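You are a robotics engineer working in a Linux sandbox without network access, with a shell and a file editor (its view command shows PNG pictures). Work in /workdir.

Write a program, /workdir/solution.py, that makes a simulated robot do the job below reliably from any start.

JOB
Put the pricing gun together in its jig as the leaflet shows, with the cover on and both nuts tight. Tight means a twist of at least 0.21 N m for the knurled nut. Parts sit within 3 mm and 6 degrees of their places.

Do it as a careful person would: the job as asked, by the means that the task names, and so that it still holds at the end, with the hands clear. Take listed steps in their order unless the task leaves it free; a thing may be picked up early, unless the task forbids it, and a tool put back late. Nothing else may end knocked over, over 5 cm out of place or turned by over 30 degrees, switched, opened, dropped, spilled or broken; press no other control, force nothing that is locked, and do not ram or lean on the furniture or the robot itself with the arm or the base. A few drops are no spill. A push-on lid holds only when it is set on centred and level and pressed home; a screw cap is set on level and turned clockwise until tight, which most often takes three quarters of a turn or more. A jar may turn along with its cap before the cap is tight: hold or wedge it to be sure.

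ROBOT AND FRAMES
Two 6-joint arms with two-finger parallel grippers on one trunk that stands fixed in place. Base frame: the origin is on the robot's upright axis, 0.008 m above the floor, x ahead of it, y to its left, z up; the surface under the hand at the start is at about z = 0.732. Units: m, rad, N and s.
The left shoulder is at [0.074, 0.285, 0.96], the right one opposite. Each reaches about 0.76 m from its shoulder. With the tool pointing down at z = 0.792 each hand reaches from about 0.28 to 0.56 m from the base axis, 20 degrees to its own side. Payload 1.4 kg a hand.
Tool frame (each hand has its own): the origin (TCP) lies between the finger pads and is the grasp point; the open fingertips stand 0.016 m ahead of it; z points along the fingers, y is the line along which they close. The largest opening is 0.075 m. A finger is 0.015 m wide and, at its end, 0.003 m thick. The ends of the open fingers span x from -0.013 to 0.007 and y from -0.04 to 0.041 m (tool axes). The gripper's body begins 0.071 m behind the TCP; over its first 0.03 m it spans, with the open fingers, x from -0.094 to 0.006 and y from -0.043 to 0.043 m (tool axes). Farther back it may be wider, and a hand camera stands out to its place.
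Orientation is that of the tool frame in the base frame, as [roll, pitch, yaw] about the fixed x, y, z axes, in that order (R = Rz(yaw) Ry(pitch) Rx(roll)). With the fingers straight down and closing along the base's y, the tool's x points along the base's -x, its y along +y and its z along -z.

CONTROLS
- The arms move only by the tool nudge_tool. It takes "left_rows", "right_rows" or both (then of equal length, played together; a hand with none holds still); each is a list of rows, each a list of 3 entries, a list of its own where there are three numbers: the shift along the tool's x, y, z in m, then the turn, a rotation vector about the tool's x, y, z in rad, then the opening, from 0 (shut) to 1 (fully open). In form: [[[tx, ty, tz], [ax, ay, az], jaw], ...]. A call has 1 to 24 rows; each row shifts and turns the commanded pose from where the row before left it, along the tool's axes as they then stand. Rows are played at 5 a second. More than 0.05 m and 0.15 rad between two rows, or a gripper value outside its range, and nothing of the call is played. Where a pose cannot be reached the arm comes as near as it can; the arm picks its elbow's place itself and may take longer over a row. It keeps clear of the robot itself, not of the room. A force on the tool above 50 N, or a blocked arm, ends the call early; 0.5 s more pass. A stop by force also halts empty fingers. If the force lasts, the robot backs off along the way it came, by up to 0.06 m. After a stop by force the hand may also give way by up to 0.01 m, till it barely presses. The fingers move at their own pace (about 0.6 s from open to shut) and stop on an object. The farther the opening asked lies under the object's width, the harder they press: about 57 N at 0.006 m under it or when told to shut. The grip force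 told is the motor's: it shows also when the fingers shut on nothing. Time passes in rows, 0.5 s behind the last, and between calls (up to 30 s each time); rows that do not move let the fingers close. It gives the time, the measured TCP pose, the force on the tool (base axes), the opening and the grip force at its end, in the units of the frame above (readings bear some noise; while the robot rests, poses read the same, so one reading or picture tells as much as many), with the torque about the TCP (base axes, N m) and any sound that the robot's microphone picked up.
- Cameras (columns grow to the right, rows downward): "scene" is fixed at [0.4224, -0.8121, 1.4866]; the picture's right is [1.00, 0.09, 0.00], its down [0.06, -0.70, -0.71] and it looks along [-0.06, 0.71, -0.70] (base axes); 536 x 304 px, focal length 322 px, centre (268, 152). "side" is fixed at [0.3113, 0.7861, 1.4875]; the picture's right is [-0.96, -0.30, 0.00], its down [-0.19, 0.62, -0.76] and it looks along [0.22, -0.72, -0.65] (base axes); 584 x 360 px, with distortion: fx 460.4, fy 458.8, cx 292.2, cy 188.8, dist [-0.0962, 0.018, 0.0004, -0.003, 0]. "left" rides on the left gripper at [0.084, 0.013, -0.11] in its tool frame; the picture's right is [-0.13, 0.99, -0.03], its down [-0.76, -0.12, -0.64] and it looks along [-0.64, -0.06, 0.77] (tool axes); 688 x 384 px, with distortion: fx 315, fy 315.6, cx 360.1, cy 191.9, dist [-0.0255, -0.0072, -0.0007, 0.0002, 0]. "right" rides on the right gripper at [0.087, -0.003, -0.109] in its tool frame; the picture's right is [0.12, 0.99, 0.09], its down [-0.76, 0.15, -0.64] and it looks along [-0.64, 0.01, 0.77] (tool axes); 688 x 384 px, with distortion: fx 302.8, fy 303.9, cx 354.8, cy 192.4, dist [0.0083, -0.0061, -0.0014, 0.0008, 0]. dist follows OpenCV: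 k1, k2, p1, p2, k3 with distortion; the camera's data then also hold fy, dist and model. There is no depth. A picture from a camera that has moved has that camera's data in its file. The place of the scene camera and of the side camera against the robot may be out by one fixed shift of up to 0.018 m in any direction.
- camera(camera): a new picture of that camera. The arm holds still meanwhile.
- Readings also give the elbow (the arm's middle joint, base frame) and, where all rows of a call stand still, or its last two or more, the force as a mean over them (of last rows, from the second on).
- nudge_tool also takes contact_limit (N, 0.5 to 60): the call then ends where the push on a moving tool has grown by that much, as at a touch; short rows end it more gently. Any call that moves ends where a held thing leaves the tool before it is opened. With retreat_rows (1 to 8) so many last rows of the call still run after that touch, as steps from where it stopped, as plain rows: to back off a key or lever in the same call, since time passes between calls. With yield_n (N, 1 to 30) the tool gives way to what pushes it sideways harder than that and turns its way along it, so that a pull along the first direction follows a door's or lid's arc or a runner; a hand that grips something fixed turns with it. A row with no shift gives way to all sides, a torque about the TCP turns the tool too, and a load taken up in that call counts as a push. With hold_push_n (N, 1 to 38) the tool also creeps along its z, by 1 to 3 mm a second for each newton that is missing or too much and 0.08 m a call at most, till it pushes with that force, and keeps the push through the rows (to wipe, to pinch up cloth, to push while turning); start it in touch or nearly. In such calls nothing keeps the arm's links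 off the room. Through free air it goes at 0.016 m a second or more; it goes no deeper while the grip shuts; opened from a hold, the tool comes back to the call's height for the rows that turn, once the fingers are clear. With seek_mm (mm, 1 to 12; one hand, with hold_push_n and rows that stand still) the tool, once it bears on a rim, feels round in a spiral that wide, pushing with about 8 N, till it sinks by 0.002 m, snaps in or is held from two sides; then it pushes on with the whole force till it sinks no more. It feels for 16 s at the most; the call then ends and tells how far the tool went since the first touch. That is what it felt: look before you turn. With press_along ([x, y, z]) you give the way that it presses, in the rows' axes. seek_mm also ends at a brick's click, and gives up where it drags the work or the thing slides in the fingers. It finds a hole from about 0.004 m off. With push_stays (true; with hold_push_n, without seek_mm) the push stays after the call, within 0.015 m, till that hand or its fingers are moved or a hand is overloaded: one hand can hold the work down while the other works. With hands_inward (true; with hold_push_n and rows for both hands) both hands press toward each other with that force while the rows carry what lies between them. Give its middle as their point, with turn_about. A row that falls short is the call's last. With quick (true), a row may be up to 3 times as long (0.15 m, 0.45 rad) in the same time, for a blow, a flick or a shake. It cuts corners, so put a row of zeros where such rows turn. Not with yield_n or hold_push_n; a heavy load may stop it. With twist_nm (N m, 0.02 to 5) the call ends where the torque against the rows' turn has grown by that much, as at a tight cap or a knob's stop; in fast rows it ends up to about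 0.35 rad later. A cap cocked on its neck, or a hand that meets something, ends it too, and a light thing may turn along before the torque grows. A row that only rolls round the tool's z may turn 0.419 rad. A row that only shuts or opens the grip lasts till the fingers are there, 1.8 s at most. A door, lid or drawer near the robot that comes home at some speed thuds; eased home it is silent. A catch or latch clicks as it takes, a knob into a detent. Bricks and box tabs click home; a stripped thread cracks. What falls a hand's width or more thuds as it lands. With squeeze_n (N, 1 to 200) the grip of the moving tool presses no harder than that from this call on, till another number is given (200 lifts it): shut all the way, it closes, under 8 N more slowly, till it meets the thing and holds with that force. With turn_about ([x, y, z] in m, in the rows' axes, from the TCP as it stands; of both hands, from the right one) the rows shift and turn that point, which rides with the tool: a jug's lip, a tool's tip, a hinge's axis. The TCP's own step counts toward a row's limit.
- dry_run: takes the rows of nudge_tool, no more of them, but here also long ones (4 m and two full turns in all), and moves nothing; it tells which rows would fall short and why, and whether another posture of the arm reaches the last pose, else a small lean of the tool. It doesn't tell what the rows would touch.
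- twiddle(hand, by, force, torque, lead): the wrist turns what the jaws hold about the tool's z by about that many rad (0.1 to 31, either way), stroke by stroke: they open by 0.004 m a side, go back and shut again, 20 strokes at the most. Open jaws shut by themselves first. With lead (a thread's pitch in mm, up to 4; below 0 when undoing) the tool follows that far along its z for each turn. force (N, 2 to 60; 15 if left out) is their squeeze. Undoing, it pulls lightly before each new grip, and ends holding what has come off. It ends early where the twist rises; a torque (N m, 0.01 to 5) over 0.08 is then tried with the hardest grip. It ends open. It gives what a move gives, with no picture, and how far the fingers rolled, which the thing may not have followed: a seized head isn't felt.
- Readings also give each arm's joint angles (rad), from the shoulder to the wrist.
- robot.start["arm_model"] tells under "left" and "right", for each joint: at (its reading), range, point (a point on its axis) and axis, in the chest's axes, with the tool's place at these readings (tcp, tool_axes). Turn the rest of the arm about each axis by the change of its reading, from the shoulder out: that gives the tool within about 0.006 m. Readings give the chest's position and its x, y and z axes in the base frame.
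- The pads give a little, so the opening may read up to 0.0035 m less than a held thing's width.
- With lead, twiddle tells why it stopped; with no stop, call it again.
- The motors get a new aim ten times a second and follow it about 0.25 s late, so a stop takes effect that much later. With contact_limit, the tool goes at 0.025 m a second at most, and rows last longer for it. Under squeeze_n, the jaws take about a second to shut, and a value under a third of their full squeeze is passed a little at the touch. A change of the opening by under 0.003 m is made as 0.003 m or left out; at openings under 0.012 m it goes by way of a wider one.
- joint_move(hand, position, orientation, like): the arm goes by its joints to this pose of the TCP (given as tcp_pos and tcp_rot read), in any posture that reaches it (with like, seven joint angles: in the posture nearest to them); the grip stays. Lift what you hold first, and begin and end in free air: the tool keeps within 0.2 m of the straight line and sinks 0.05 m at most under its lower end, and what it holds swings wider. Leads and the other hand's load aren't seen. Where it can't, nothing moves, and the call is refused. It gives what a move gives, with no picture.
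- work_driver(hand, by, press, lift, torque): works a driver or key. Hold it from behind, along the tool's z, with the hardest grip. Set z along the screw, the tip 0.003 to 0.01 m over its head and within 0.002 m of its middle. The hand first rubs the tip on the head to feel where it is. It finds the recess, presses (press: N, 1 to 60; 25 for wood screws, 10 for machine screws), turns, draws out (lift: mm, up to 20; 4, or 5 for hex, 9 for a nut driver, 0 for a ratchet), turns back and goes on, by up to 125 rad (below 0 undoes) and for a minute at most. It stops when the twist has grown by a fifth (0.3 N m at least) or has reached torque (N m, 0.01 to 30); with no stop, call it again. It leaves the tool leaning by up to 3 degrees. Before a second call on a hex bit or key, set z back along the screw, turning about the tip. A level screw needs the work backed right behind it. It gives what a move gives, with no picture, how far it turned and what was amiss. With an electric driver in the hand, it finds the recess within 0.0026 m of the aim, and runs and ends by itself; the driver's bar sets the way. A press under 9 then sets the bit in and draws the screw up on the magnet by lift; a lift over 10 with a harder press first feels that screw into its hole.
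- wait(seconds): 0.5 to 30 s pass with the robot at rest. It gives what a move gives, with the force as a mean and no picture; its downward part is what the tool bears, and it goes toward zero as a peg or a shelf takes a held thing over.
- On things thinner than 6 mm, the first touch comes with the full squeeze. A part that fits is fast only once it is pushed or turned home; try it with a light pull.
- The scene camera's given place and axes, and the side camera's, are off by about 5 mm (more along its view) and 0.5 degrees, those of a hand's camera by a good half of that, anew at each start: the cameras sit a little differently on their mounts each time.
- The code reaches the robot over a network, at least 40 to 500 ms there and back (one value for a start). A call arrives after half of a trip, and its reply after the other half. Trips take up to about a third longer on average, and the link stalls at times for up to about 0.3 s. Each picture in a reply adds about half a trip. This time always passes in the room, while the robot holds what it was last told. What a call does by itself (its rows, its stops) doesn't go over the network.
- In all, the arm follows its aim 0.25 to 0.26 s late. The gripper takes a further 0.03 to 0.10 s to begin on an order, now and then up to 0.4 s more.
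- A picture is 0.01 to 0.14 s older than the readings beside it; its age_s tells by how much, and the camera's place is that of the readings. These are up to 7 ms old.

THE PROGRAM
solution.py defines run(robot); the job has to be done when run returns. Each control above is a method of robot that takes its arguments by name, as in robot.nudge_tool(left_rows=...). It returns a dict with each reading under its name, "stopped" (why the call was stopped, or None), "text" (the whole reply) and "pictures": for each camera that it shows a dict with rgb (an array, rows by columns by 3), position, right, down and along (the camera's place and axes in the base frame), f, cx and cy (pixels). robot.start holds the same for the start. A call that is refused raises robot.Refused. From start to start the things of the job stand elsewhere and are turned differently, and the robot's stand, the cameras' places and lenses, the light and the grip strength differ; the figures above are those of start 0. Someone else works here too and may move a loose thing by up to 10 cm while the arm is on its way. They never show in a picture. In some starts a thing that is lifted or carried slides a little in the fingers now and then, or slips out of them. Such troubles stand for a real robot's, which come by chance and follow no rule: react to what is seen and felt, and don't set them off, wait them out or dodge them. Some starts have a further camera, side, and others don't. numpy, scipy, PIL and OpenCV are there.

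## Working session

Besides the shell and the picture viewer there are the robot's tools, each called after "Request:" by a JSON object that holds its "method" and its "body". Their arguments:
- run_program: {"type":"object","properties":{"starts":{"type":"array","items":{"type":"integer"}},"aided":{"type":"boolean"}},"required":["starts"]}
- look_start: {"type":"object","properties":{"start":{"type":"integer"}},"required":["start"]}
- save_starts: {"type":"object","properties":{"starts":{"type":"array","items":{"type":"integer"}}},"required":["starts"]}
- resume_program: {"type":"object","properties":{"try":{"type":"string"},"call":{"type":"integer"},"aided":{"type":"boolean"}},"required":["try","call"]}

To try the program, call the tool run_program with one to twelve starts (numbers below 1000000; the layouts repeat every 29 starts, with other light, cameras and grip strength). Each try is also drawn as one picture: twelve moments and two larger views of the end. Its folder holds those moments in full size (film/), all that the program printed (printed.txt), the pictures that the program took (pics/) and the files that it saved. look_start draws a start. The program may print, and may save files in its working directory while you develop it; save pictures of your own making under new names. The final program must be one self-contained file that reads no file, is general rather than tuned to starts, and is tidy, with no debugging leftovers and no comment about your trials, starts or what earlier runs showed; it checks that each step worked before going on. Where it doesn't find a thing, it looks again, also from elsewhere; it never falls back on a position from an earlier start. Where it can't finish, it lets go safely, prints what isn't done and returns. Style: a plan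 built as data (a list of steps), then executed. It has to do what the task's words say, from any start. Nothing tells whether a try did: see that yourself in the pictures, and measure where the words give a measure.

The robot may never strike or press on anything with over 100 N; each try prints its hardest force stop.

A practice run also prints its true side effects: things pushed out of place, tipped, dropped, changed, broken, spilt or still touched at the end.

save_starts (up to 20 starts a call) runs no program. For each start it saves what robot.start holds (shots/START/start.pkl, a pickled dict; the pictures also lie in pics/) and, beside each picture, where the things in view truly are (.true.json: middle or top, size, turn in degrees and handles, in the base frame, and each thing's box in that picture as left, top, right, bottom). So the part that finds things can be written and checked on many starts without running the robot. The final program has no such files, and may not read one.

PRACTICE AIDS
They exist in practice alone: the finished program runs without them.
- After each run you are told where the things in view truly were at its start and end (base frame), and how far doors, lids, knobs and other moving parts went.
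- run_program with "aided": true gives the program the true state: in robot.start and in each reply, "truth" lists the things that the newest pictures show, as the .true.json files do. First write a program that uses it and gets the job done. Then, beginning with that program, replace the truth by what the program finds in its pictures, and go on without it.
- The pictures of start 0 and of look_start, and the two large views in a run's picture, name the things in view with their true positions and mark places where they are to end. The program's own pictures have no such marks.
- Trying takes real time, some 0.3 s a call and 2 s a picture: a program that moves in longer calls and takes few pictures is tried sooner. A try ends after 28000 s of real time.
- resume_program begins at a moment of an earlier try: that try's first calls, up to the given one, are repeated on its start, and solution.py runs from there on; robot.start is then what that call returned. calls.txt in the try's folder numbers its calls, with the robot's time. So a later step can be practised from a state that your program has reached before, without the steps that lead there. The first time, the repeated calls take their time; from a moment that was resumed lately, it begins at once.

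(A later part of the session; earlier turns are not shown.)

```bash
cd /workdir && cat src/d_parts.py src/b_arm.py
```

```text
# ---------------------------------------------------------------- the gun's parts, in mm in the shell's frame

CONTOUR = np.array([
    (11.57, 2.6), (21.89, 10.59), (114.18, 8.73), (125.67, 16.56), (127.55, 33.75), (118.0, 43.26), (27.5, 47.12),
    (10.04, 60.66), (-11.12, 68.32), (-34.15, 67.3), (-78.35, 54.87), (-111.09, 31.83), (-126.54, 1.1),
    (-127.55, -32.67), (-118.99, -56.58), (-107.35, -66.29), (-68.98, -68.32), (-30.26, -52.87), (0.2, -33.84)])
LEVER = np.array([
    (-74.57, 7.95), (-70.95, 0.48), (-53.72, -3.39), (-17.2, -1.33), (23.92, -8.32), (67.68, -13.55),
    (75.21, -8.76), (73.63, -1.41), (26.19, 4.74), (-37.76, 13.74), (-69.0, 14.16)])
SQUARE = np.array([(-1, -1), (1, -1), (1, 1), (-1, 1)])
BLOCK = SQUARE * [14.28, 17.34]
BOARD = SQUARE * [337.0, 158.9] + [-1.3, -61.6]
PINS = {"head": (-96.67, 10.68), "head 2": (-96.67, -8.56), "ink": (-105.37, -41.28), "feed": (-64.89, -37.47),
        "guide": (-66.83, 33.75), "trigger": (-36.01, -16.3), "trigger 2": (-14.84, -18.22)}
HUB = (-18.69, 33.71)
STUDS = ((-53.36, 2.97), (96.88, 26.02))
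BOARD_THICKNESS, FLOOR, WALL, PIN_TOP, STUD_TOP = 8.6, 3.4, 10.7, 21.5, 38.5
PART_HEIGHT, COVER_HEIGHT, NUT_HEIGHT = 21.15, 18.0, 13.35
LID, THREAD_START, PITCH = WALL + COVER_HEIGHT, 34.3, 0.8
BOARD_COLOUR = (81, 96, 92)


def shell_shape():
    inner = inset(CONTOUR, 2.77)
    shape = Shape(3.0).prism(CONTOUR, 0, FLOOR, edges=False)
    shape.prism(np.vstack([CONTOUR, inner[::-1]]), FLOOR, WALL, edges=False)
    for outline, z in ((np.vstack([CONTOUR, CONTOUR[:1]]), 0), (CONTOUR[[-1, 0]], FLOOR),
                       (CONTOUR, WALL), (inner, WALL), (inner, FLOOR)):
        shape.path(at_height(outline, z))
    for pin in PINS.values():
        shape.cylinder(*pin, 2.35, FLOOR, 20.5)
    for stud in STUDS:
        shape.cylinder(*stud, 4.2, FLOOR, 25.3).cylinder(*stud, 2.45, 25.3, 36.7)
    return shape.cylinder(*HUB, 8.06, FLOOR, 19.7)


def closed_shape():
    shape = Shape(3.0).prism(CONTOUR, 0, LID)
    for stud in STUDS:
        shape.cylinder(*stud, 2.45, LID, 36.7)
    return shape


def jig_shape():
    shape = Shape().prism(SQUARE * [11.6, 14.4] + [82, -31], 0, FLOOR)
    for peg in ((-132.5, -15.5), (-88.5, -72.7), (-58, 66.3), (76.5, 50.5), (76.5, 4), (132.2, 24.6)):
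        shape.cylinder(*peg, 4.8, 0, 8.6)
    return shape.cylinder(289, 33, 2.5, 0, 8.6).cylinder(289, -49, 2.5, 0, 8.6)


class Kind:
    """A kind of part. Grips are (x, y, heading, width); the fingertips stop spare mm above its foot."""

    def __init__(self, name, colour, height, marks=(), radius=None, outline=None, grips=(), spare=8.5, shape=None):
        self.name, self.colour, self.height, self.marks, self.spare = name, colour, height, marks, spare
        self.round = radius is not None
        self.outline = ring(0, 0, radius) if self.round else outline
        self.extent = np.linalg.norm(self.outline, axis=1).max()
        self.large = self.extent > 100
        self.hull = Shape(3.0).prism(self.outline, 0, height).points
        self.grips = [(0, 0, 0, 2 * radius)] if self.round else grips
        self.shape = shape or Shape(1.5 if self.extent < 50 else 2.5)
        if shape is None and self.round:
            self.shape.cylinder(0, 0, radius, 0, height)
        elif shape is None:
            self.shape.prism(outline, 0, height).uprights(outline if len(outline) == 4 else (), 0, height)
        for x, y, size in marks:
            self.shape.circle(x, y, height, size)


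JIG, CLOSED_GUN, BOARD_SHAPE = jig_shape(), closed_shape(), Shape(4.0).prism(BOARD, -BOARD_THICKNESS, 0)
SHELL = Kind("shell", "blue", WALL, outline=CONTOUR, shape=shell_shape())
HEAD = Kind("print head", "dark", PART_HEIGHT, [(-4.74, 9.65, 2.7), (-4.74, -9.65, 2.7), (7.07, 8.45, 4.38)],
            outline=BLOCK, grips=[(0, 0, 0, 34.7), (0, 0, 90, 28.6), (0, 0, 180, 34.7), (0, 0, -90, 28.6)])
INK = Kind("ink roller", "purple", PART_HEIGHT, [(0, 0, 2.71)], radius=6.53)
FEED = Kind("feed wheel", "pale", PART_HEIGHT, [(0, 0, 2.8)], radius=15.2)
ROLL = Kind("label roll", "orange", 20.1, [(0, 0, 8.66), (0, 0, 11.32)], radius=23.7)
GUIDE = Kind("guide roller", "pale", PART_HEIGHT, [(0, 0, 2.8)], radius=7.56)
TRIGGER = Kind("trigger", "red", PART_HEIGHT, [(-67.03, 7.04, 3.29), (-45.88, 5.2, 2.69)],
               outline=LEVER, grips=[(-46, 5.45, 1.2, 16.8), (-46, 5.45, 181.2, 16.8)])
TRIGGER_END = Kind("trigger", "red", PART_HEIGHT,
                   outline=LEVER, grips=[(56, -5.65, -7.1, 12.9), (56, -5.65, 172.9, 12.9)], spare=10.0)
COVER = Kind("cover", "blue", COVER_HEIGHT, [(*stud, 2.8) for stud in STUDS],
             outline=CONTOUR, grips=[(42, 28.35, -1.8, 36.3), (42, 28.35, 178.2, 36.3)], spare=3.0)
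NUT = Kind("nut", "dark", NUT_HEIGHT, [(0, 0, 2.68)], radius=11.7, spare=3.0,
           shape=Shape(1.5).cylinder(0, 0, 8.7, 0, 4.3).cylinder(0, 0, 11.7, 4.3, NUT_HEIGHT))


# ---------------------------------------------------------------- arms

ARM_BASES = {"left": np.array([0.06, 0.3, 0.96]), "right": np.array([0.06, -0.3, 0.96])}
LINKS = np.array([[0, 0, 0], [0.02, 0, 0], [0, 0, 0.264], [0.245, 0, 0.06], [0.074, 0, 0], [0, 0, 0]])
AXES = np.array([[0, 0, 1], [0, 1, 0], [0, 1, 0], [0, 1, 0], [0, 0, -1], [1, 0, 0]], float)
FLANGE_TO_TOOL = pose([0.1663, 0, -0.044], [[0, 0, 1], [0, 1, 0], [-1, 0, 0]])
JOINT_RANGES = np.array([[-2.0, 2.0], [-1.53, 2.05], [-1.33, 1.48], [-1.53, 1.53], [-1.53, 1.53], [-2.05, 2.05]])
STAND_CORNER = np.array([0.144, 0.827])
JOINT_LAG = np.array([0.0023, 0.0064, 0.003, 0.0024, 0.003, 0.0034])
JOINT_PLAY = 0.2 * DEG
FULL_OPENING = 0.075
PAD = np.array([-0.002, 0, 0.012])
ROWS_PER_CALL = 24


class Trouble(Exception):
    """A step did not work out."""


def pointing(heading, tilt):
    """Tool axes for fingers that point down and lean by tilt toward the heading."""
    heading, tilt = np.broadcast_arrays(heading, tilt)
    ahead = np.stack([np.cos(heading), np.sin(heading), np.zeros(heading.shape)], -1)
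    along = np.sin(tilt)[..., None] * ahead - np.cos(tilt)[..., None] * UP
    closing = np.cross(UP, ahead)
    return np.stack([np.cross(closing, along), closing, along], -1)


def heading_of(tool):
    return np.arctan2(-tool[0, 1], tool[1, 1])


def chain(hand, joints):
    """The tool's pose, and a point on each joint's axis with that axis."""
    frame, points, axes = pose(ARM_BASES[hand]), [], []
    for link, axis, angle in zip(LINKS, AXES, joints):
        frame = frame @ pose(link, turn(axis * angle))
        points.append(frame[:3, 3])
        axes.append(frame[:3, :3] @ axis)
    return frame @ FLANGE_TO_TOOL, np.array(points), np.array(axes)


def solve(hand, tools):
    """Joint angles for any number of tool poses; a pose that is too far off gets an almost straight elbow."""
    flange = tools @ inverse(FLANGE_TO_TOOL)
    x, y, z = np.moveaxis(flange[..., :3, 3] - ARM_BASES[hand], -1, 0)
    swing = np.arctan2(y, x)
    cosine, sine = np.cos(swing)[..., None], np.sin(swing)[..., None]
    outward = cosine * flange[..., 0, :3] + sine * flange[..., 1, :3]
    sideways = cosine * flange[..., 1, :3] - sine * flange[..., 0, :3]
    pitch = np.arctan2(-flange[..., 2, 0], outward[..., 0])
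    out = np.hypot(x, y) - LINKS[1, 0] - LINKS[4, 0] * np.cos(pitch)
    up = z + LINKS[4, 0] * np.sin(pitch)
    upper, fore = np.linalg.norm(LINKS[2:4], axis=1)
    bend = np.arccos(np.clip((out ** 2 + up ** 2 - upper ** 2 - fore ** 2) / (2 * upper * fore), -1, 0.99))
    shoulder = np.arctan2(out, up) - np.arctan2(fore * np.sin(bend), upper + fore * np.cos(bend))
    elbow = bend - np.arctan2(LINKS[3, 0], LINKS[3, 2])
    return np.stack([swing, shoulder, elbow, pitch - shoulder - elbow, -np.arcsin(sideways[..., 0].clip(-1, 1)),
                     np.arctan2(-sideways[..., 2], sideways[..., 1])], -1)


def off_stand(tools):
    """How far the hand and its camera stay from the robot's stand."""
    camera, body = (tools[..., [0, 2], :] @ point - STAND_CORNER
                    for point in ([0.088, 0, -0.11, 1], [-0.029, 0, -0.04, 1]))
    gaps = np.linalg.norm(camera.clip(0), axis=-1) - 0.043, np.linalg.norm(body.clip(0), axis=-1) - 0.09, camera[..., 0]
    return np.min(gaps, 0)


class Arm:
    """One arm. Its readings are off by the errors, which the cameras find: six angles and a shift."""

    def __init__(self, hand, reply):
        self.hand = hand
        self.errors = np.zeros(9)
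        self.read(reply)
        self.command, self.jaw = self.reading, self.opening
        self.mount = self.bracket = inverse(self.reading) @ Picture(reply["pictures"][hand]).frame
        self.held = self.hold = self.transfer = None

    def read(self, reply):
        value = {key: np.array(reply[f"{self.hand}_{key}"], float)
                 for key in ("tcp_pos", "tcp_rot", "opening", "contact_force", "torque")}
        self.reading = pose(value["tcp_pos"], Rotation.from_euler("xyz", value["tcp_rot"]).as_matrix())
        self.joints = solve(self.hand, self.reading)
        self.opening, self.force, self.torque = float(value["opening"]), value["contact_force"], value["torque"]

    def has_rested(self, picture):
        """Takes a fresh reading from the camera's place, and tells if the arm has stood still since the last one."""
        before, self.reading = self.reading, picture.frame @ inverse(self.bracket)
        self.joints = solve(self.hand, self.reading)
        return distance(before, self.reading) < 0.0013

    def tool_at(self, joints):
        return shifted(chain(self.hand, joints + self.errors[:6])[0], self.errors[6:])

    def joints_for(self, tools):
        return solve(self.hand, pose(-self.errors[6:]) @ tools) - self.errors[:6]

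    def leeway(self, tools, stretched=0.15):
        """How far the joints stay from their ends, the elbow from being stretched, the hand from the stand."""
        joints = self.joints_for(tools)
        room = np.minimum(joints - JOINT_RANGES[:, 0], JOINT_RANGES[:, 1] - joints) - 0.05
        bend = joints[..., 2] - JOINT_RANGES[2, 0] + min(self.errors[2], 0)
        room[..., 2] = np.minimum((bend - stretched) / 2, JOINT_RANGES[2, 1] - joints[..., 2] - 0.05)
        return np.minimum(room.min(-1), 8 * off_stand(tools))

    @property
    def tool(self):
        return self.tool_at(self.joints)

    @property
    def aim(self):
        """Where the tool would be if it followed its command exactly."""
        return self.tool_at(solve(self.hand, self.command))

    @property
    def slack(self):
        """How far friction has the joints trail their command."""
        return (solve(self.hand, self.command) - self.joints).clip(-JOINT_LAG, JOINT_LAG)

    def eased(self, way):
        """The way with each joint led by as much as its friction will hold it back."""
        slack, led = self.slack, []
        for before, joints in zip([self.joints] + way, way):
            slack = (slack + (joints - before) * JOINT_LAG / 0.001).clip(-JOINT_LAG, JOINT_LAG)
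            led.append(joints + slack)
        return led

    def line(self, start, goal, pace=0.03):
        """Joint angles along a straight line, a row apart."""
        step = step_between(start, goal)
        count = int(max(np.linalg.norm(step[:3]) / pace, np.linalg.norm(step[3:]) / 0.13)) + 1
        return [self.joints_for(stepped(start, step * (i + 1) / count)) for i in range(count)]

    def sweep(self, start, goal):
        """Joint angles along a way that stays within reach and changes its height evenly."""
        first, last = self.joints_for(start), self.joints_for(goal)
        count = int(max(np.linalg.norm((goal - start)[:3, 3]) / 0.035, np.abs(last - first).max() / 0.13)) + 1
        way = []
        for share in np.arange(1, count + 1) / count:
            joints = first + share * (last - first)
            x, y, z = self.tool_at(joints)[:3, 3]
            lever = np.hypot(*([x, y] - ARM_BASES[self.hand][:2]))
            joints[1] += (z - start[2, 3] - share * (goal - start)[2, 3]) / lever
            way.append(joints)
        return way

    def rows(self, way, stretch):
        """Rows for a list of joint angles, among which a plain number is a new opening and None a pause."""
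        rows, here, jaw = [], self.command, self.jaw
        for entry in way:
            jaw = entry if isinstance(entry, float) else jaw
            start, whole = here, step_between(here, chain(self.hand, entry)[0] if np.ndim(entry) else here)
            count = int(max(np.linalg.norm(whole[:3]) / 0.048, np.linalg.norm(whole[3:]) / 0.145) / stretch) + 1
            for i in range(count):
                step = step_between(here, stepped(start, whole * (i + 1) / count)).round(4)
                rows.append([step[:3].tolist(), step[3:].tolist(), float(np.clip(jaw / FULL_OPENING, 0, 1))])
                here = stepped(here, step)
        return rows

    def follow(self, rows, stopped):
        """Keeps track of the command, which a stop sets back to the reading."""
        for shift, rotation, jaw in rows:
            self.command, self.jaw = stepped(self.command, shift + rotation), jaw * FULL_OPENING
        if stopped:
            self.command = self.reading

    def check_load(self):
        if self.held and self.opening < self.transfer.width - 0.006:
            thing, self.held = self.held, None
            thing.lose(self.tool)
            raise Trouble(f"the {thing.kind.name} slipped out of the fingers")


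class Rig:
    """Both arms and the calls that move them."""

    def __init__(self, robot):
        self.robot = robot
        self.arms = [Arm(hand, robot.start) for hand in SIDES]

    def other(self, arm):
        return self.arms[arm is self.arms[0]]

    def play(self, ways, quick=False):
        """Plays a way for each arm given; False if it was stopped or fell short."""
        rows = {arm: arm.rows(way, 3 if quick else 1) for arm, way in ways.items() if way}
        length = max(map(len, rows.values()), default=0)
        for own in rows.values():
            own += [[[0, 0, 0], [0, 0, 0], own[-1][2]]] * (length - len(own))
        for first in range(0, length, ROWS_PER_CALL):
            batch = {arm: own[first:first + ROWS_PER_CALL] for arm, own in rows.items()}
            reply = self.robot.nudge_tool(**{f"{arm.hand}_rows": own for arm, own in batch.items()}, quick=quick)
            stopped = bool(reply.get("stopped")) or "out of reach" in reply["text"]
            for arm in self.arms:
                arm.read(reply)
                arm.follow(batch.get(arm, ()), stopped and arm in batch)
            for arm in self.arms:
                arm.check_load()
            if stopped:
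                return False
        return True

    def nudge(self, arm, *goals, pace=0.012):
        """Short straight moves that begin in free air, where the tool's lag also shows if the command has strayed."""
        resting = chain(arm.hand, arm.joints + arm.slack)[0]
        arm.command = stepped(arm.command, 0.15 * step_between(arm.command, resting))
        legs = (arm.line(start, goal, pace) for start, goal in zip((arm.tool,) + goals, goals))
        return self.play({arm: arm.eased(sum(legs, []))})

    def settle(self, arm, goal, within):
        """Nudges till the tool is near the goal, asking a little less each time; False if something holds it up."""
        for count in range(8):
            if distance(goal, arm.tool) < within + 0.0005 * count:
                return True
            if arm.tool[2, 3] - arm.aim[2, 3] > 0.011 or not self.nudge(arm, goal):
                break
        return False


def gripper_pieces(opening):
    """Convex pieces of the fingers and the gripper's body, in the tool's frame."""
    tip = [(6.7, -0.4, 15.7), (6.7, 2.5, 15.7), (-6.6, -0.4, 14.5), (-6.6, 2.5, 13.5)]
    middle = [(6.7, 0, -11.5), (6.7, 7.4, -11.5), (-27.7, 0.5, -11.5), (-27.7, 5, -11.5)]
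    root = [(6.7, 23, -49), (6.7, 23, -66), (6.7, 0, -66), (-55, 1, -40), (-55, 15, -49), (-55, 0, -66)]
    body = [(x, y, z) for x, near in ((7, -56), (-94, -46)) for y in (-50, 50) for z in (near, -100)]
    fingers = [(np.array(piece) * MM + [0, opening / 2, 0]) * [1, side, 1]
               for side in (-1, 1) for piece in (tip + middle, middle + root)]
    return fingers + [np.array(body) * MM]


def open_fingers(hand):
    """The edges of the fully open fingers that their own camera sees."""
    shape = Shape(1.5)
    for side in (-1, 1):
        has_rack = (side == 1) == (hand == "left")
        end = -63.78 if has_rack else -55.67
        paths = [[(-43.33, 1.29, -30), (-6.62, -0.38, 13.48), (6.72, -0.38, 15.7), (6.72, 2.44, 15.7),
                  (6.72, 7.36, -11.49), (6.72, 22.99, -48.99), (6.72, 22.99, end), (-3.28, 22.99, end)]]
        paths += [[(6.72, -14, -56.79), (6.72, -30, -56.79)]] * has_rack
        for corners in paths:
            shape.path((np.array(corners) + [0, 37.55, 0]) * [1, side, 1])
    return shape
```

```bash
cd /workdir && ls runs/029_start1052 runs/029_start1052/pics | head -30; ls runs/029_start1052/pics | wc -l; ls runs/029_start1055/pics | wc -l; wc -l runs/029_start1052/calls.txt runs/029_start1055/calls.txt; head -5 runs/029_start1052/calls.txt | cut -c1-300
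```

```text
runs/029_start1052:
calls.txt
film
film.png
pics
printed.txt
solution.py

runs/029_start1052/pics:
000_left.json
000_left.png
000_right.json
000_right.png
000_scene.json
000_scene.png
000_side.json
000_side.png
002_left.json
002_left.png
003_right.json
003_right.png
006_left.json
006_left.png
007_right.json
007_right.png
009_left.json
009_left.png
010_right.json
010_right.png
012_left.json
394
610
  534 runs/029_start1052/calls.txt
  623 runs/029_start1055/calls.txt
 1157 total
1 3.6 s nudge_tool
2 3.6 s camera
3 3.8 s camera
4 5.8 s nudge_tool
5 5.9 s camera
```

```bash
cd /workdir && cat src/a_math.py | head -60; cat build.sh; cat exp/rp.py; cat ed.py
```

```text
"""Puts the pricing gun together in its jig.

The hand cameras find the shell and the parts by fitting their edges. The shell also serves as the landmark
on which both arms are calibrated. PLAN, at the end, lists the steps; each checks its own result and is
tried again if that is not as it should be.
"""

from itertools import cycle, islice

import cv2
import numpy as np
from scipy import ndimage
from scipy.spatial.transform import Rotation

MM = 1e-3
DEG = np.pi / 180
UP = np.array([0.0, 0.0, 1.0])
SIDES = {"left": 1, "right": -1}


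# ---------------------------------------------------------------- poses

def turn(vector):
    return cv2.Rodrigues(np.array(vector, float))[0]


def turn_vector(rotation):
    skew = (rotation - rotation.T)[[2, 0, 1], [1, 2, 0]] / 2
    sine, cosine = np.linalg.norm(skew), (np.trace(rotation) - 1) / 2
    if cosine < -0.99:
        return Rotation.from_matrix(rotation).as_rotvec()
    return skew * (np.arctan2(sine, cosine) / sine if sine > 1e-12 else 1.0)


def pose(position=(0, 0, 0), rotation=None):
    result = np.eye(4)
    result[:3, 3] = position
    if rotation is not None:
        result[:3, :3] = rotation
    return result


def inverse(frame):
    return pose(-frame[:3, :3].T @ frame[:3, 3], frame[:3, :3].T)


def apply(frame, points):
    return np.asarray(points, float) @ frame[:3, :3].T + frame[:3, 3]


def shifted(frame, shift):
    return pose(frame[:3, 3] + shift, frame[:3, :3])


def stepped(frame, step):
    """The frame after a shift and a turn along its own axes."""
    return frame @ pose(step[:3], turn(step[3:]))


def step_between(start, end):
#!/bin/sh
# build.sh dev [extra files] | build.sh final
cd /workdir
if [ "$1" = dev ]; then shift; cat src/*.py "$@" exp/dev.py > solution.py; else cat src/*.py | grep -v '# DEV$' > solution.py; fi
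python -m py_compile solution.py && (python -m pyflakes solution.py 2>/dev/null; wc -l solution.py)
"""replays a logged run through the FINAL solution.py and compares the calls"""
import sys;sys.path.insert(0,'/workdir')
from tl import *
import solution
class R(Replay):
    worst=0
    def __getattr__(s,n):
        c=Replay.__getattr__(s,n)
        def call(**k):
            o=c(**k);old=s.L[s.k][1]
            assert set(old)==set(k),(s.k,set(old),set(k))
            for key in k:
                if key.endswith('rows'):
                    a,b=(np.array([np.r_[x[0],x[1],x[2]] for x in z[key]]) for z in(k,old));assert a.shape==b.shape,s.k;s.worst=max(s.worst,abs(a-b).max())
            return o
        return call
for run in sys.argv[1:]:
    r=R(run);solution.print=lambda *a:last.append(a);last=[]
    solution.run(r);print(run,r.k,len(r.L)-1,r.worst,last[-1])
A,B,C,D,W,X,F,G,H=['src/%s.py'%n for n in 'a_math b_arm c_vision d_parts e_world e_x_find f_plan g_skills h_main'.split()]
def sub(f,a,b,n=1):
    s=open(f).read();assert s.count(a)>=1,(f,a);assert n==0 or s.count(a)==n,(f,a,s.count(a));open(f,'w').write(s.replace(a,b))
def between(f,a,b,new):
    s=open(f).read();i=s.index(a);j=s.index(b,i+1) if b else len(s);open(f,'w').write(s[:i]+new+s[j:])
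```

```bash
cd /workdir && ls runs/029_start1052/pics/*.png | xargs -n1 basename | tr '\n' ' '; echo; ls runs/029_start1055/pics/*.png | xargs -n1 basename | tr '\n' ' '
```

```text
000_left.png 000_right.png 000_scene.png 000_side.png 002_left.png 003_right.png 006_left.png 007_right.png 009_left.png 010_right.png 012_left.png 013_right.png 014_right.png 018_left.png 020_left.png 023_left.png 027_right.png 030_right.png 032_right.png 035_right.png 037_right.png 040_right.png 043_right.png 045_right.png 052_left.png 054_left.png 059_left.png 061_left.png 064_left.png 066_left.png 071_left.png 073_left.png 076_left.png 080_left.png 082_left.png 085_left.png 087_left.png 089_left.png 093_right.png 095_right.png 099_right.png 101_right.png 104_right.png 106_right.png 108_right.png 110_right.png 113_right.png 115_right.png 118_right.png 121_right.png 123_right.png 125_right.png 127_right.png 128_right.png 130_right.png 133_right.png 136_left.png 139_left.png 144_left.png 146_left.png 149_left.png 151_left.png 153_left.png 155_left.png 159_right.png 161_right.png 166_right.png 169_right.png 171_right.png 177_left.png 179_left.png 183_left.png 185_left.png 187_left.png 190_left.png 192_left.png 193_left.png 195_left.png 197_left.png 199_left.png 204_left.png 207_left.png 210_left.png 212_left.png 214_left.png 216_left.png 220_right.png 222_right.png 223_right.png 227_right.png 229_right.png 230_right.png 232_left.png 234_left.png 237_left.png 239_left.png 241_left.png 243_left.png 245_left.png 247_left.png 249_left.png 252_left.png 254_left.png 256_left.png 258_left.png 260_left.png 262_left.png 265_left.png 268_left.png 271_left.png 273_left.png 275_left.png 277_left.png 279_left.png 281_left.png 283_left.png 285_left.png 289_left.png 293_left.png 304_left.png 315_left.png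 316_left.png 332_left.png 335_right.png 338_right.png 343_right.png 346_right.png 350_right.png 353_right.png 357_right.png 361_right.png 365_right.png 368_right.png 372_right.png 375_right.png 380_right.png 383_right.png 387_right.png 390_right.png 394_right.png 398_right.png 402_right.png 405_right.png 409_right.png 412_right.png 416_right.png 420_right.png 424_right.png 427_right.png 431_right.png 434_right.png 438_right.png 442_right.png 447_left.png 448_right.png 450_left.png 451_right.png 453_left.png 454_right.png 456_left.png 457_right.png 460_left.png 462_left.png 464_left.png 468_right.png 470_right.png 472_right.png 474_right.png 477_right.png 481_right.png 484_right.png 489_right.png 492_right.png 496_right.png 499_right.png 503_right.png 506_right.png 510_right.png 513_right.png 518_right.png 521_right.png 525_right.png 528_right.png 532_right.png 535_right.png 539_right.png 543_right.png 547_right.png 550_right.png 554_right.png 557_right.png 561_right.png 564_right.png 568_right.png 572_right.png 576_right.png 579_right.png 
000_left.png 000_right.png 000_scene.png 000_side.png 002_left.png 003_right.png 006_left.png 007_right.png 008_right.png 010_left.png 011_right.png 014_left.png 015_right.png 019_left.png 021_left.png 024_left.png 028_right.png 030_right.png 033_right.png 036_right.png 038_right.png 043_right.png 045_right.png 047_right.png 054_left.png 055_left.png 058_left.png 061_left.png 064_left.png 065_left.png 067_left.png 069_left.png 072_left.png 074_left.png 078_right.png 081_right.png 085_right.png 088_right.png 090_right.png 096_left.png 098_left.png 102_left.png 104_left.png 106_left.png 109_left.png 111_left.png 113_left.png 117_right.png 119_right.png 122_right.png 125_right.png 127_right.png 133_left.png 135_left.png 137_left.png 140_left.png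 143_left.png 145_left.png 147_left.png 150_left.png 152_left.png 154_left.png 156_left.png 159_left.png 163_left.png 165_left.png 166_left.png 168_left.png 171_left.png 173_left.png 175_left.png 177_left.png 179_left.png 183_left.png 185_left.png 186_left.png 188_left.png 190_left.png 192_left.png 194_left.png 195_left.png 197_left.png 199_left.png 201_left.png 204_left.png 207_left.png 208_left.png 210_left.png 212_left.png 214_left.png 216_left.png 217_left.png 220_left.png 222_left.png 225_left.png 227_left.png 229_right.png 232_right.png 234_right.png 236_right.png 241_left.png 243_left.png 246_left.png 248_left.png 250_left.png 252_left.png 254_left.png 257_left.png 260_left.png 264_left.png 275_left.png 285_left.png 288_left.png 289_left.png 290_left.png 300_left.png 302_left.png 305_right.png 307_right.png 311_right.png 313_right.png 315_right.png 317_right.png 319_right.png 321_right.png 323_right.png 325_right.png 327_right.png 331_left.png 333_left.png 335_left.png 338_left.png 339_right.png 341_left.png 342_right.png 344_left.png 345_right.png 348_left.png 349_right.png 350_right.png 353_left.png 356_left.png 357_right.png 359_left.png 360_right.png 362_left.png 363_right.png 366_left.png 367_right.png 368_right.png 371_right.png 373_right.png 375_right.png 377_right.png 380_right.png 382_right.png 385_left.png 387_left.png 389_left.png 391_left.png 395_left.png 396_right.png 398_left.png 399_right.png 401_left.png 402_left.png 403_right.png 405_left.png 406_right.png 409_right.png 411_right.png 413_right.png 416_right.png 418_right.png 420_right.png 423_left.png 425_left.png 427_left.png 429_left.png 433_left.png 434_right.png 436_left.png 437_right.png 439_left.png 440_right.png 442_left.png 443_right.png 446_right.png 448_right.png 450_right.png 453_right.png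 455_right.png 457_right.png 460_left.png 462_left.png 464_left.png 466_left.png 469_left.png 470_left.png 471_right.png 474_left.png 475_right.png 477_left.png 478_right.png 480_left.png 481_right.png 484_left.png 486_left.png 488_left.png 491_right.png 493_right.png 494_right.png 496_right.png 500_left.png 501_right.png 503_left.png 504_right.png 506_left.png 507_right.png 509_left.png 510_right.png 511_right.png 514_right.png 516_right.png 518_right.png 520_right.png 522_right.png 525_right.png 528_left.png 530_left.png 532_left.png 534_left.png 537_left.png 538_right.png 540_left.png 541_right.png 543_left.png 544_left.png 545_right.png 547_left.png 548_right.png 552_right.png 554_right.png 557_left.png 558_right.png 560_left.png 561_right.png 563_left.png 564_right.png 566_left.png 567_right.png 570_left.png 572_left.png 574_left.png 576_left.png 580_right.png 582_right.png 584_right.png 586_right.png 589_left.png 591_left.png 593_left.png 595_left.png 596_left.png 599_left.png 600_right.png 602_left.png 603_left.png 604_right.png 605_right.png 608_left.png 609_right.png 611_left.png 612_right.png 615_left.png 617_left.png 618_left.png 621_right.png 623_right.png 625_right.png 627_right.png 630_left.png 631_left.png 633_left.png 636_left.png 638_left.png 641_left.png 642_right.png 644_left.png 645_right.png 647_left.png 648_right.png 650_left.png 651_right.png 652_right.png 655_left.png 657_left.png 660_right.png 662_right.png 664_right.png 666_right.png 670_left.png 672_left.png 674_left.png 676_left.png 
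```

View /workdir/runs/029_start1052/film.png

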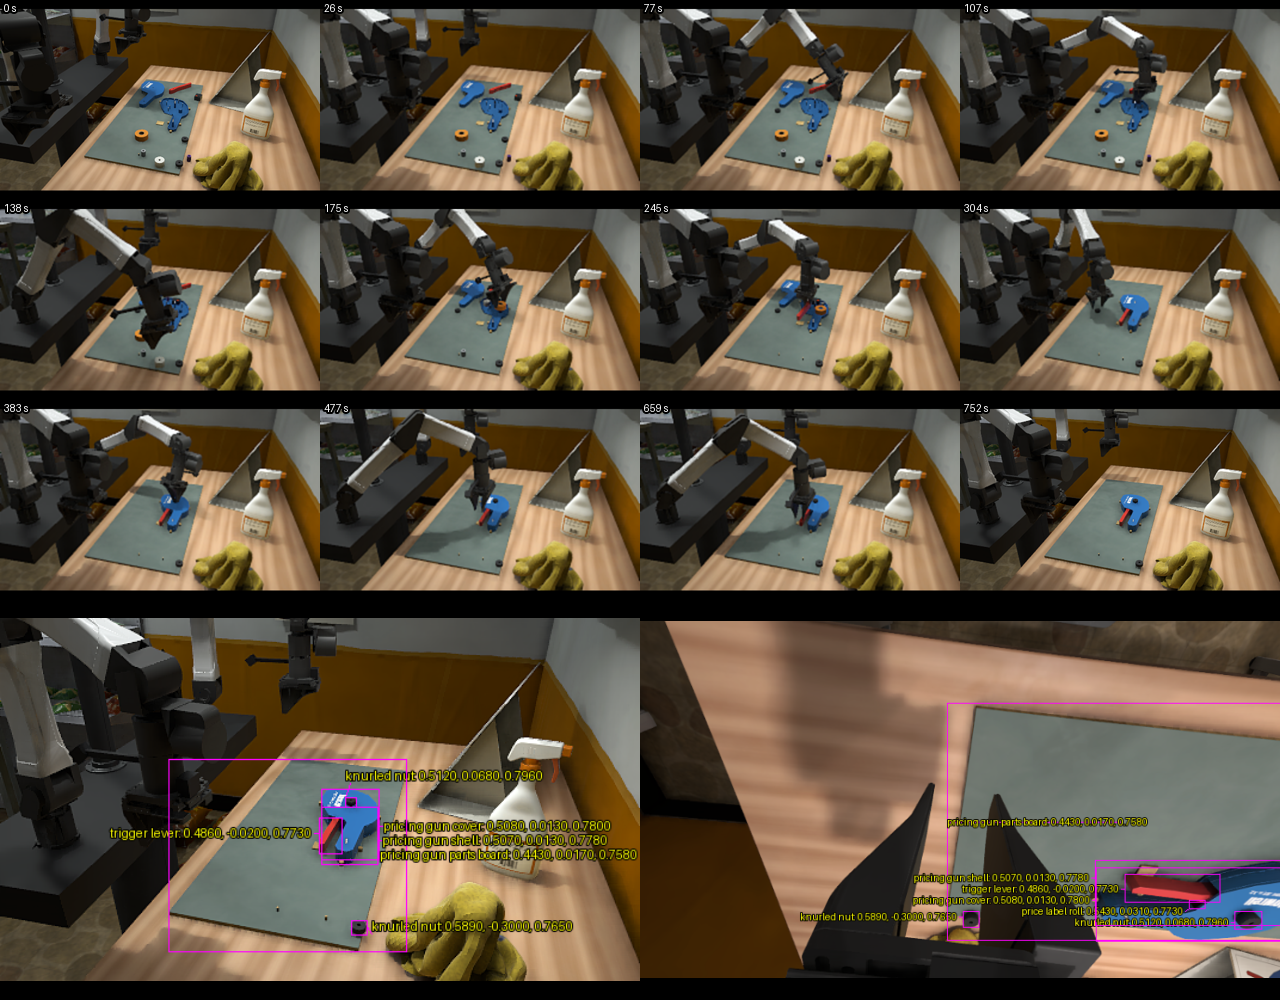

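```bash
cd /workdir && cat > exp/sh.py <<'E'
import sys,cv2,numpy as np,glob
run=sys.argv[1];out=sys.argv[2];cols=int(sys.argv[3]);ims=[]
for n in sys.argv[4:]:
    f=glob.glob(f'runs/{run}/pics/{int(n):03d}_*.png')[0];im=cv2.imread(f);cv2.putText(im,n,(5,20),0,.7,(0,255,255),2);ims.append(im)
while len(ims)%cols: ims.append(0*ims[0])
cv2.imwrite(out,np.vstack([np.hstack(ims[i:i+cols]) for i in range(0,len(ims),cols)]))
E
python exp/sh.py 029_start1052 v/a.png 2 335 338 343 346 350 353; python exp/sh.py 029_start1055 v/b.png 2 313 315 317 319 321 323 325 327; sed -n 300,345p runs/029_start1052/calls.txt | tr '\n' ';'
```

```text
300 424.5 s nudge_tool;301 424.6 s camera;302 426.0 s nudge_tool;303 427.8 s nudge_tool;304 430.3 s nudge_tool;305 430.4 s camera;306 433.2 s nudge_tool;307 434.4 s nudge_tool;308 434.5 s camera;309 435.9 s nudge_tool;310 437.7 s nudge_tool;311 440.2 s nudge_tool;312 440.3 s camera;313 443.2 s nudge_tool;314 444.1 s nudge_tool;315 444.2 s camera;316 445.6 s nudge_tool;317 447.4 s nudge_tool;318 450.0 s nudge_tool;319 450.0 s camera;320 452.9 s nudge_tool;321 453.9 s nudge_tool;322 453.9 s camera;323 455.3 s nudge_tool;324 457.1 s nudge_tool;325 459.8 s nudge_tool;326 459.9 s camera;327 462.7 s nudge_tool;328 463.7 s nudge_tool;329 463.8 s camera;330 465.1 s nudge_tool;331 466.9 s nudge_tool;332 469.6 s nudge_tool;333 469.7 s camera;334 472.5 s nudge_tool;335 473.5 s nudge_tool;336 473.6 s camera;337 474.9 s nudge_tool;338 476.7 s nudge_tool;339 479.3 s nudge_tool;340 479.4 s camera;341 482.2 s nudge_tool;342 483.2 s nudge_tool;343 483.3 s camera;344 484.6 s nudge_tool;345 486.4 s nudge_tool;
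```

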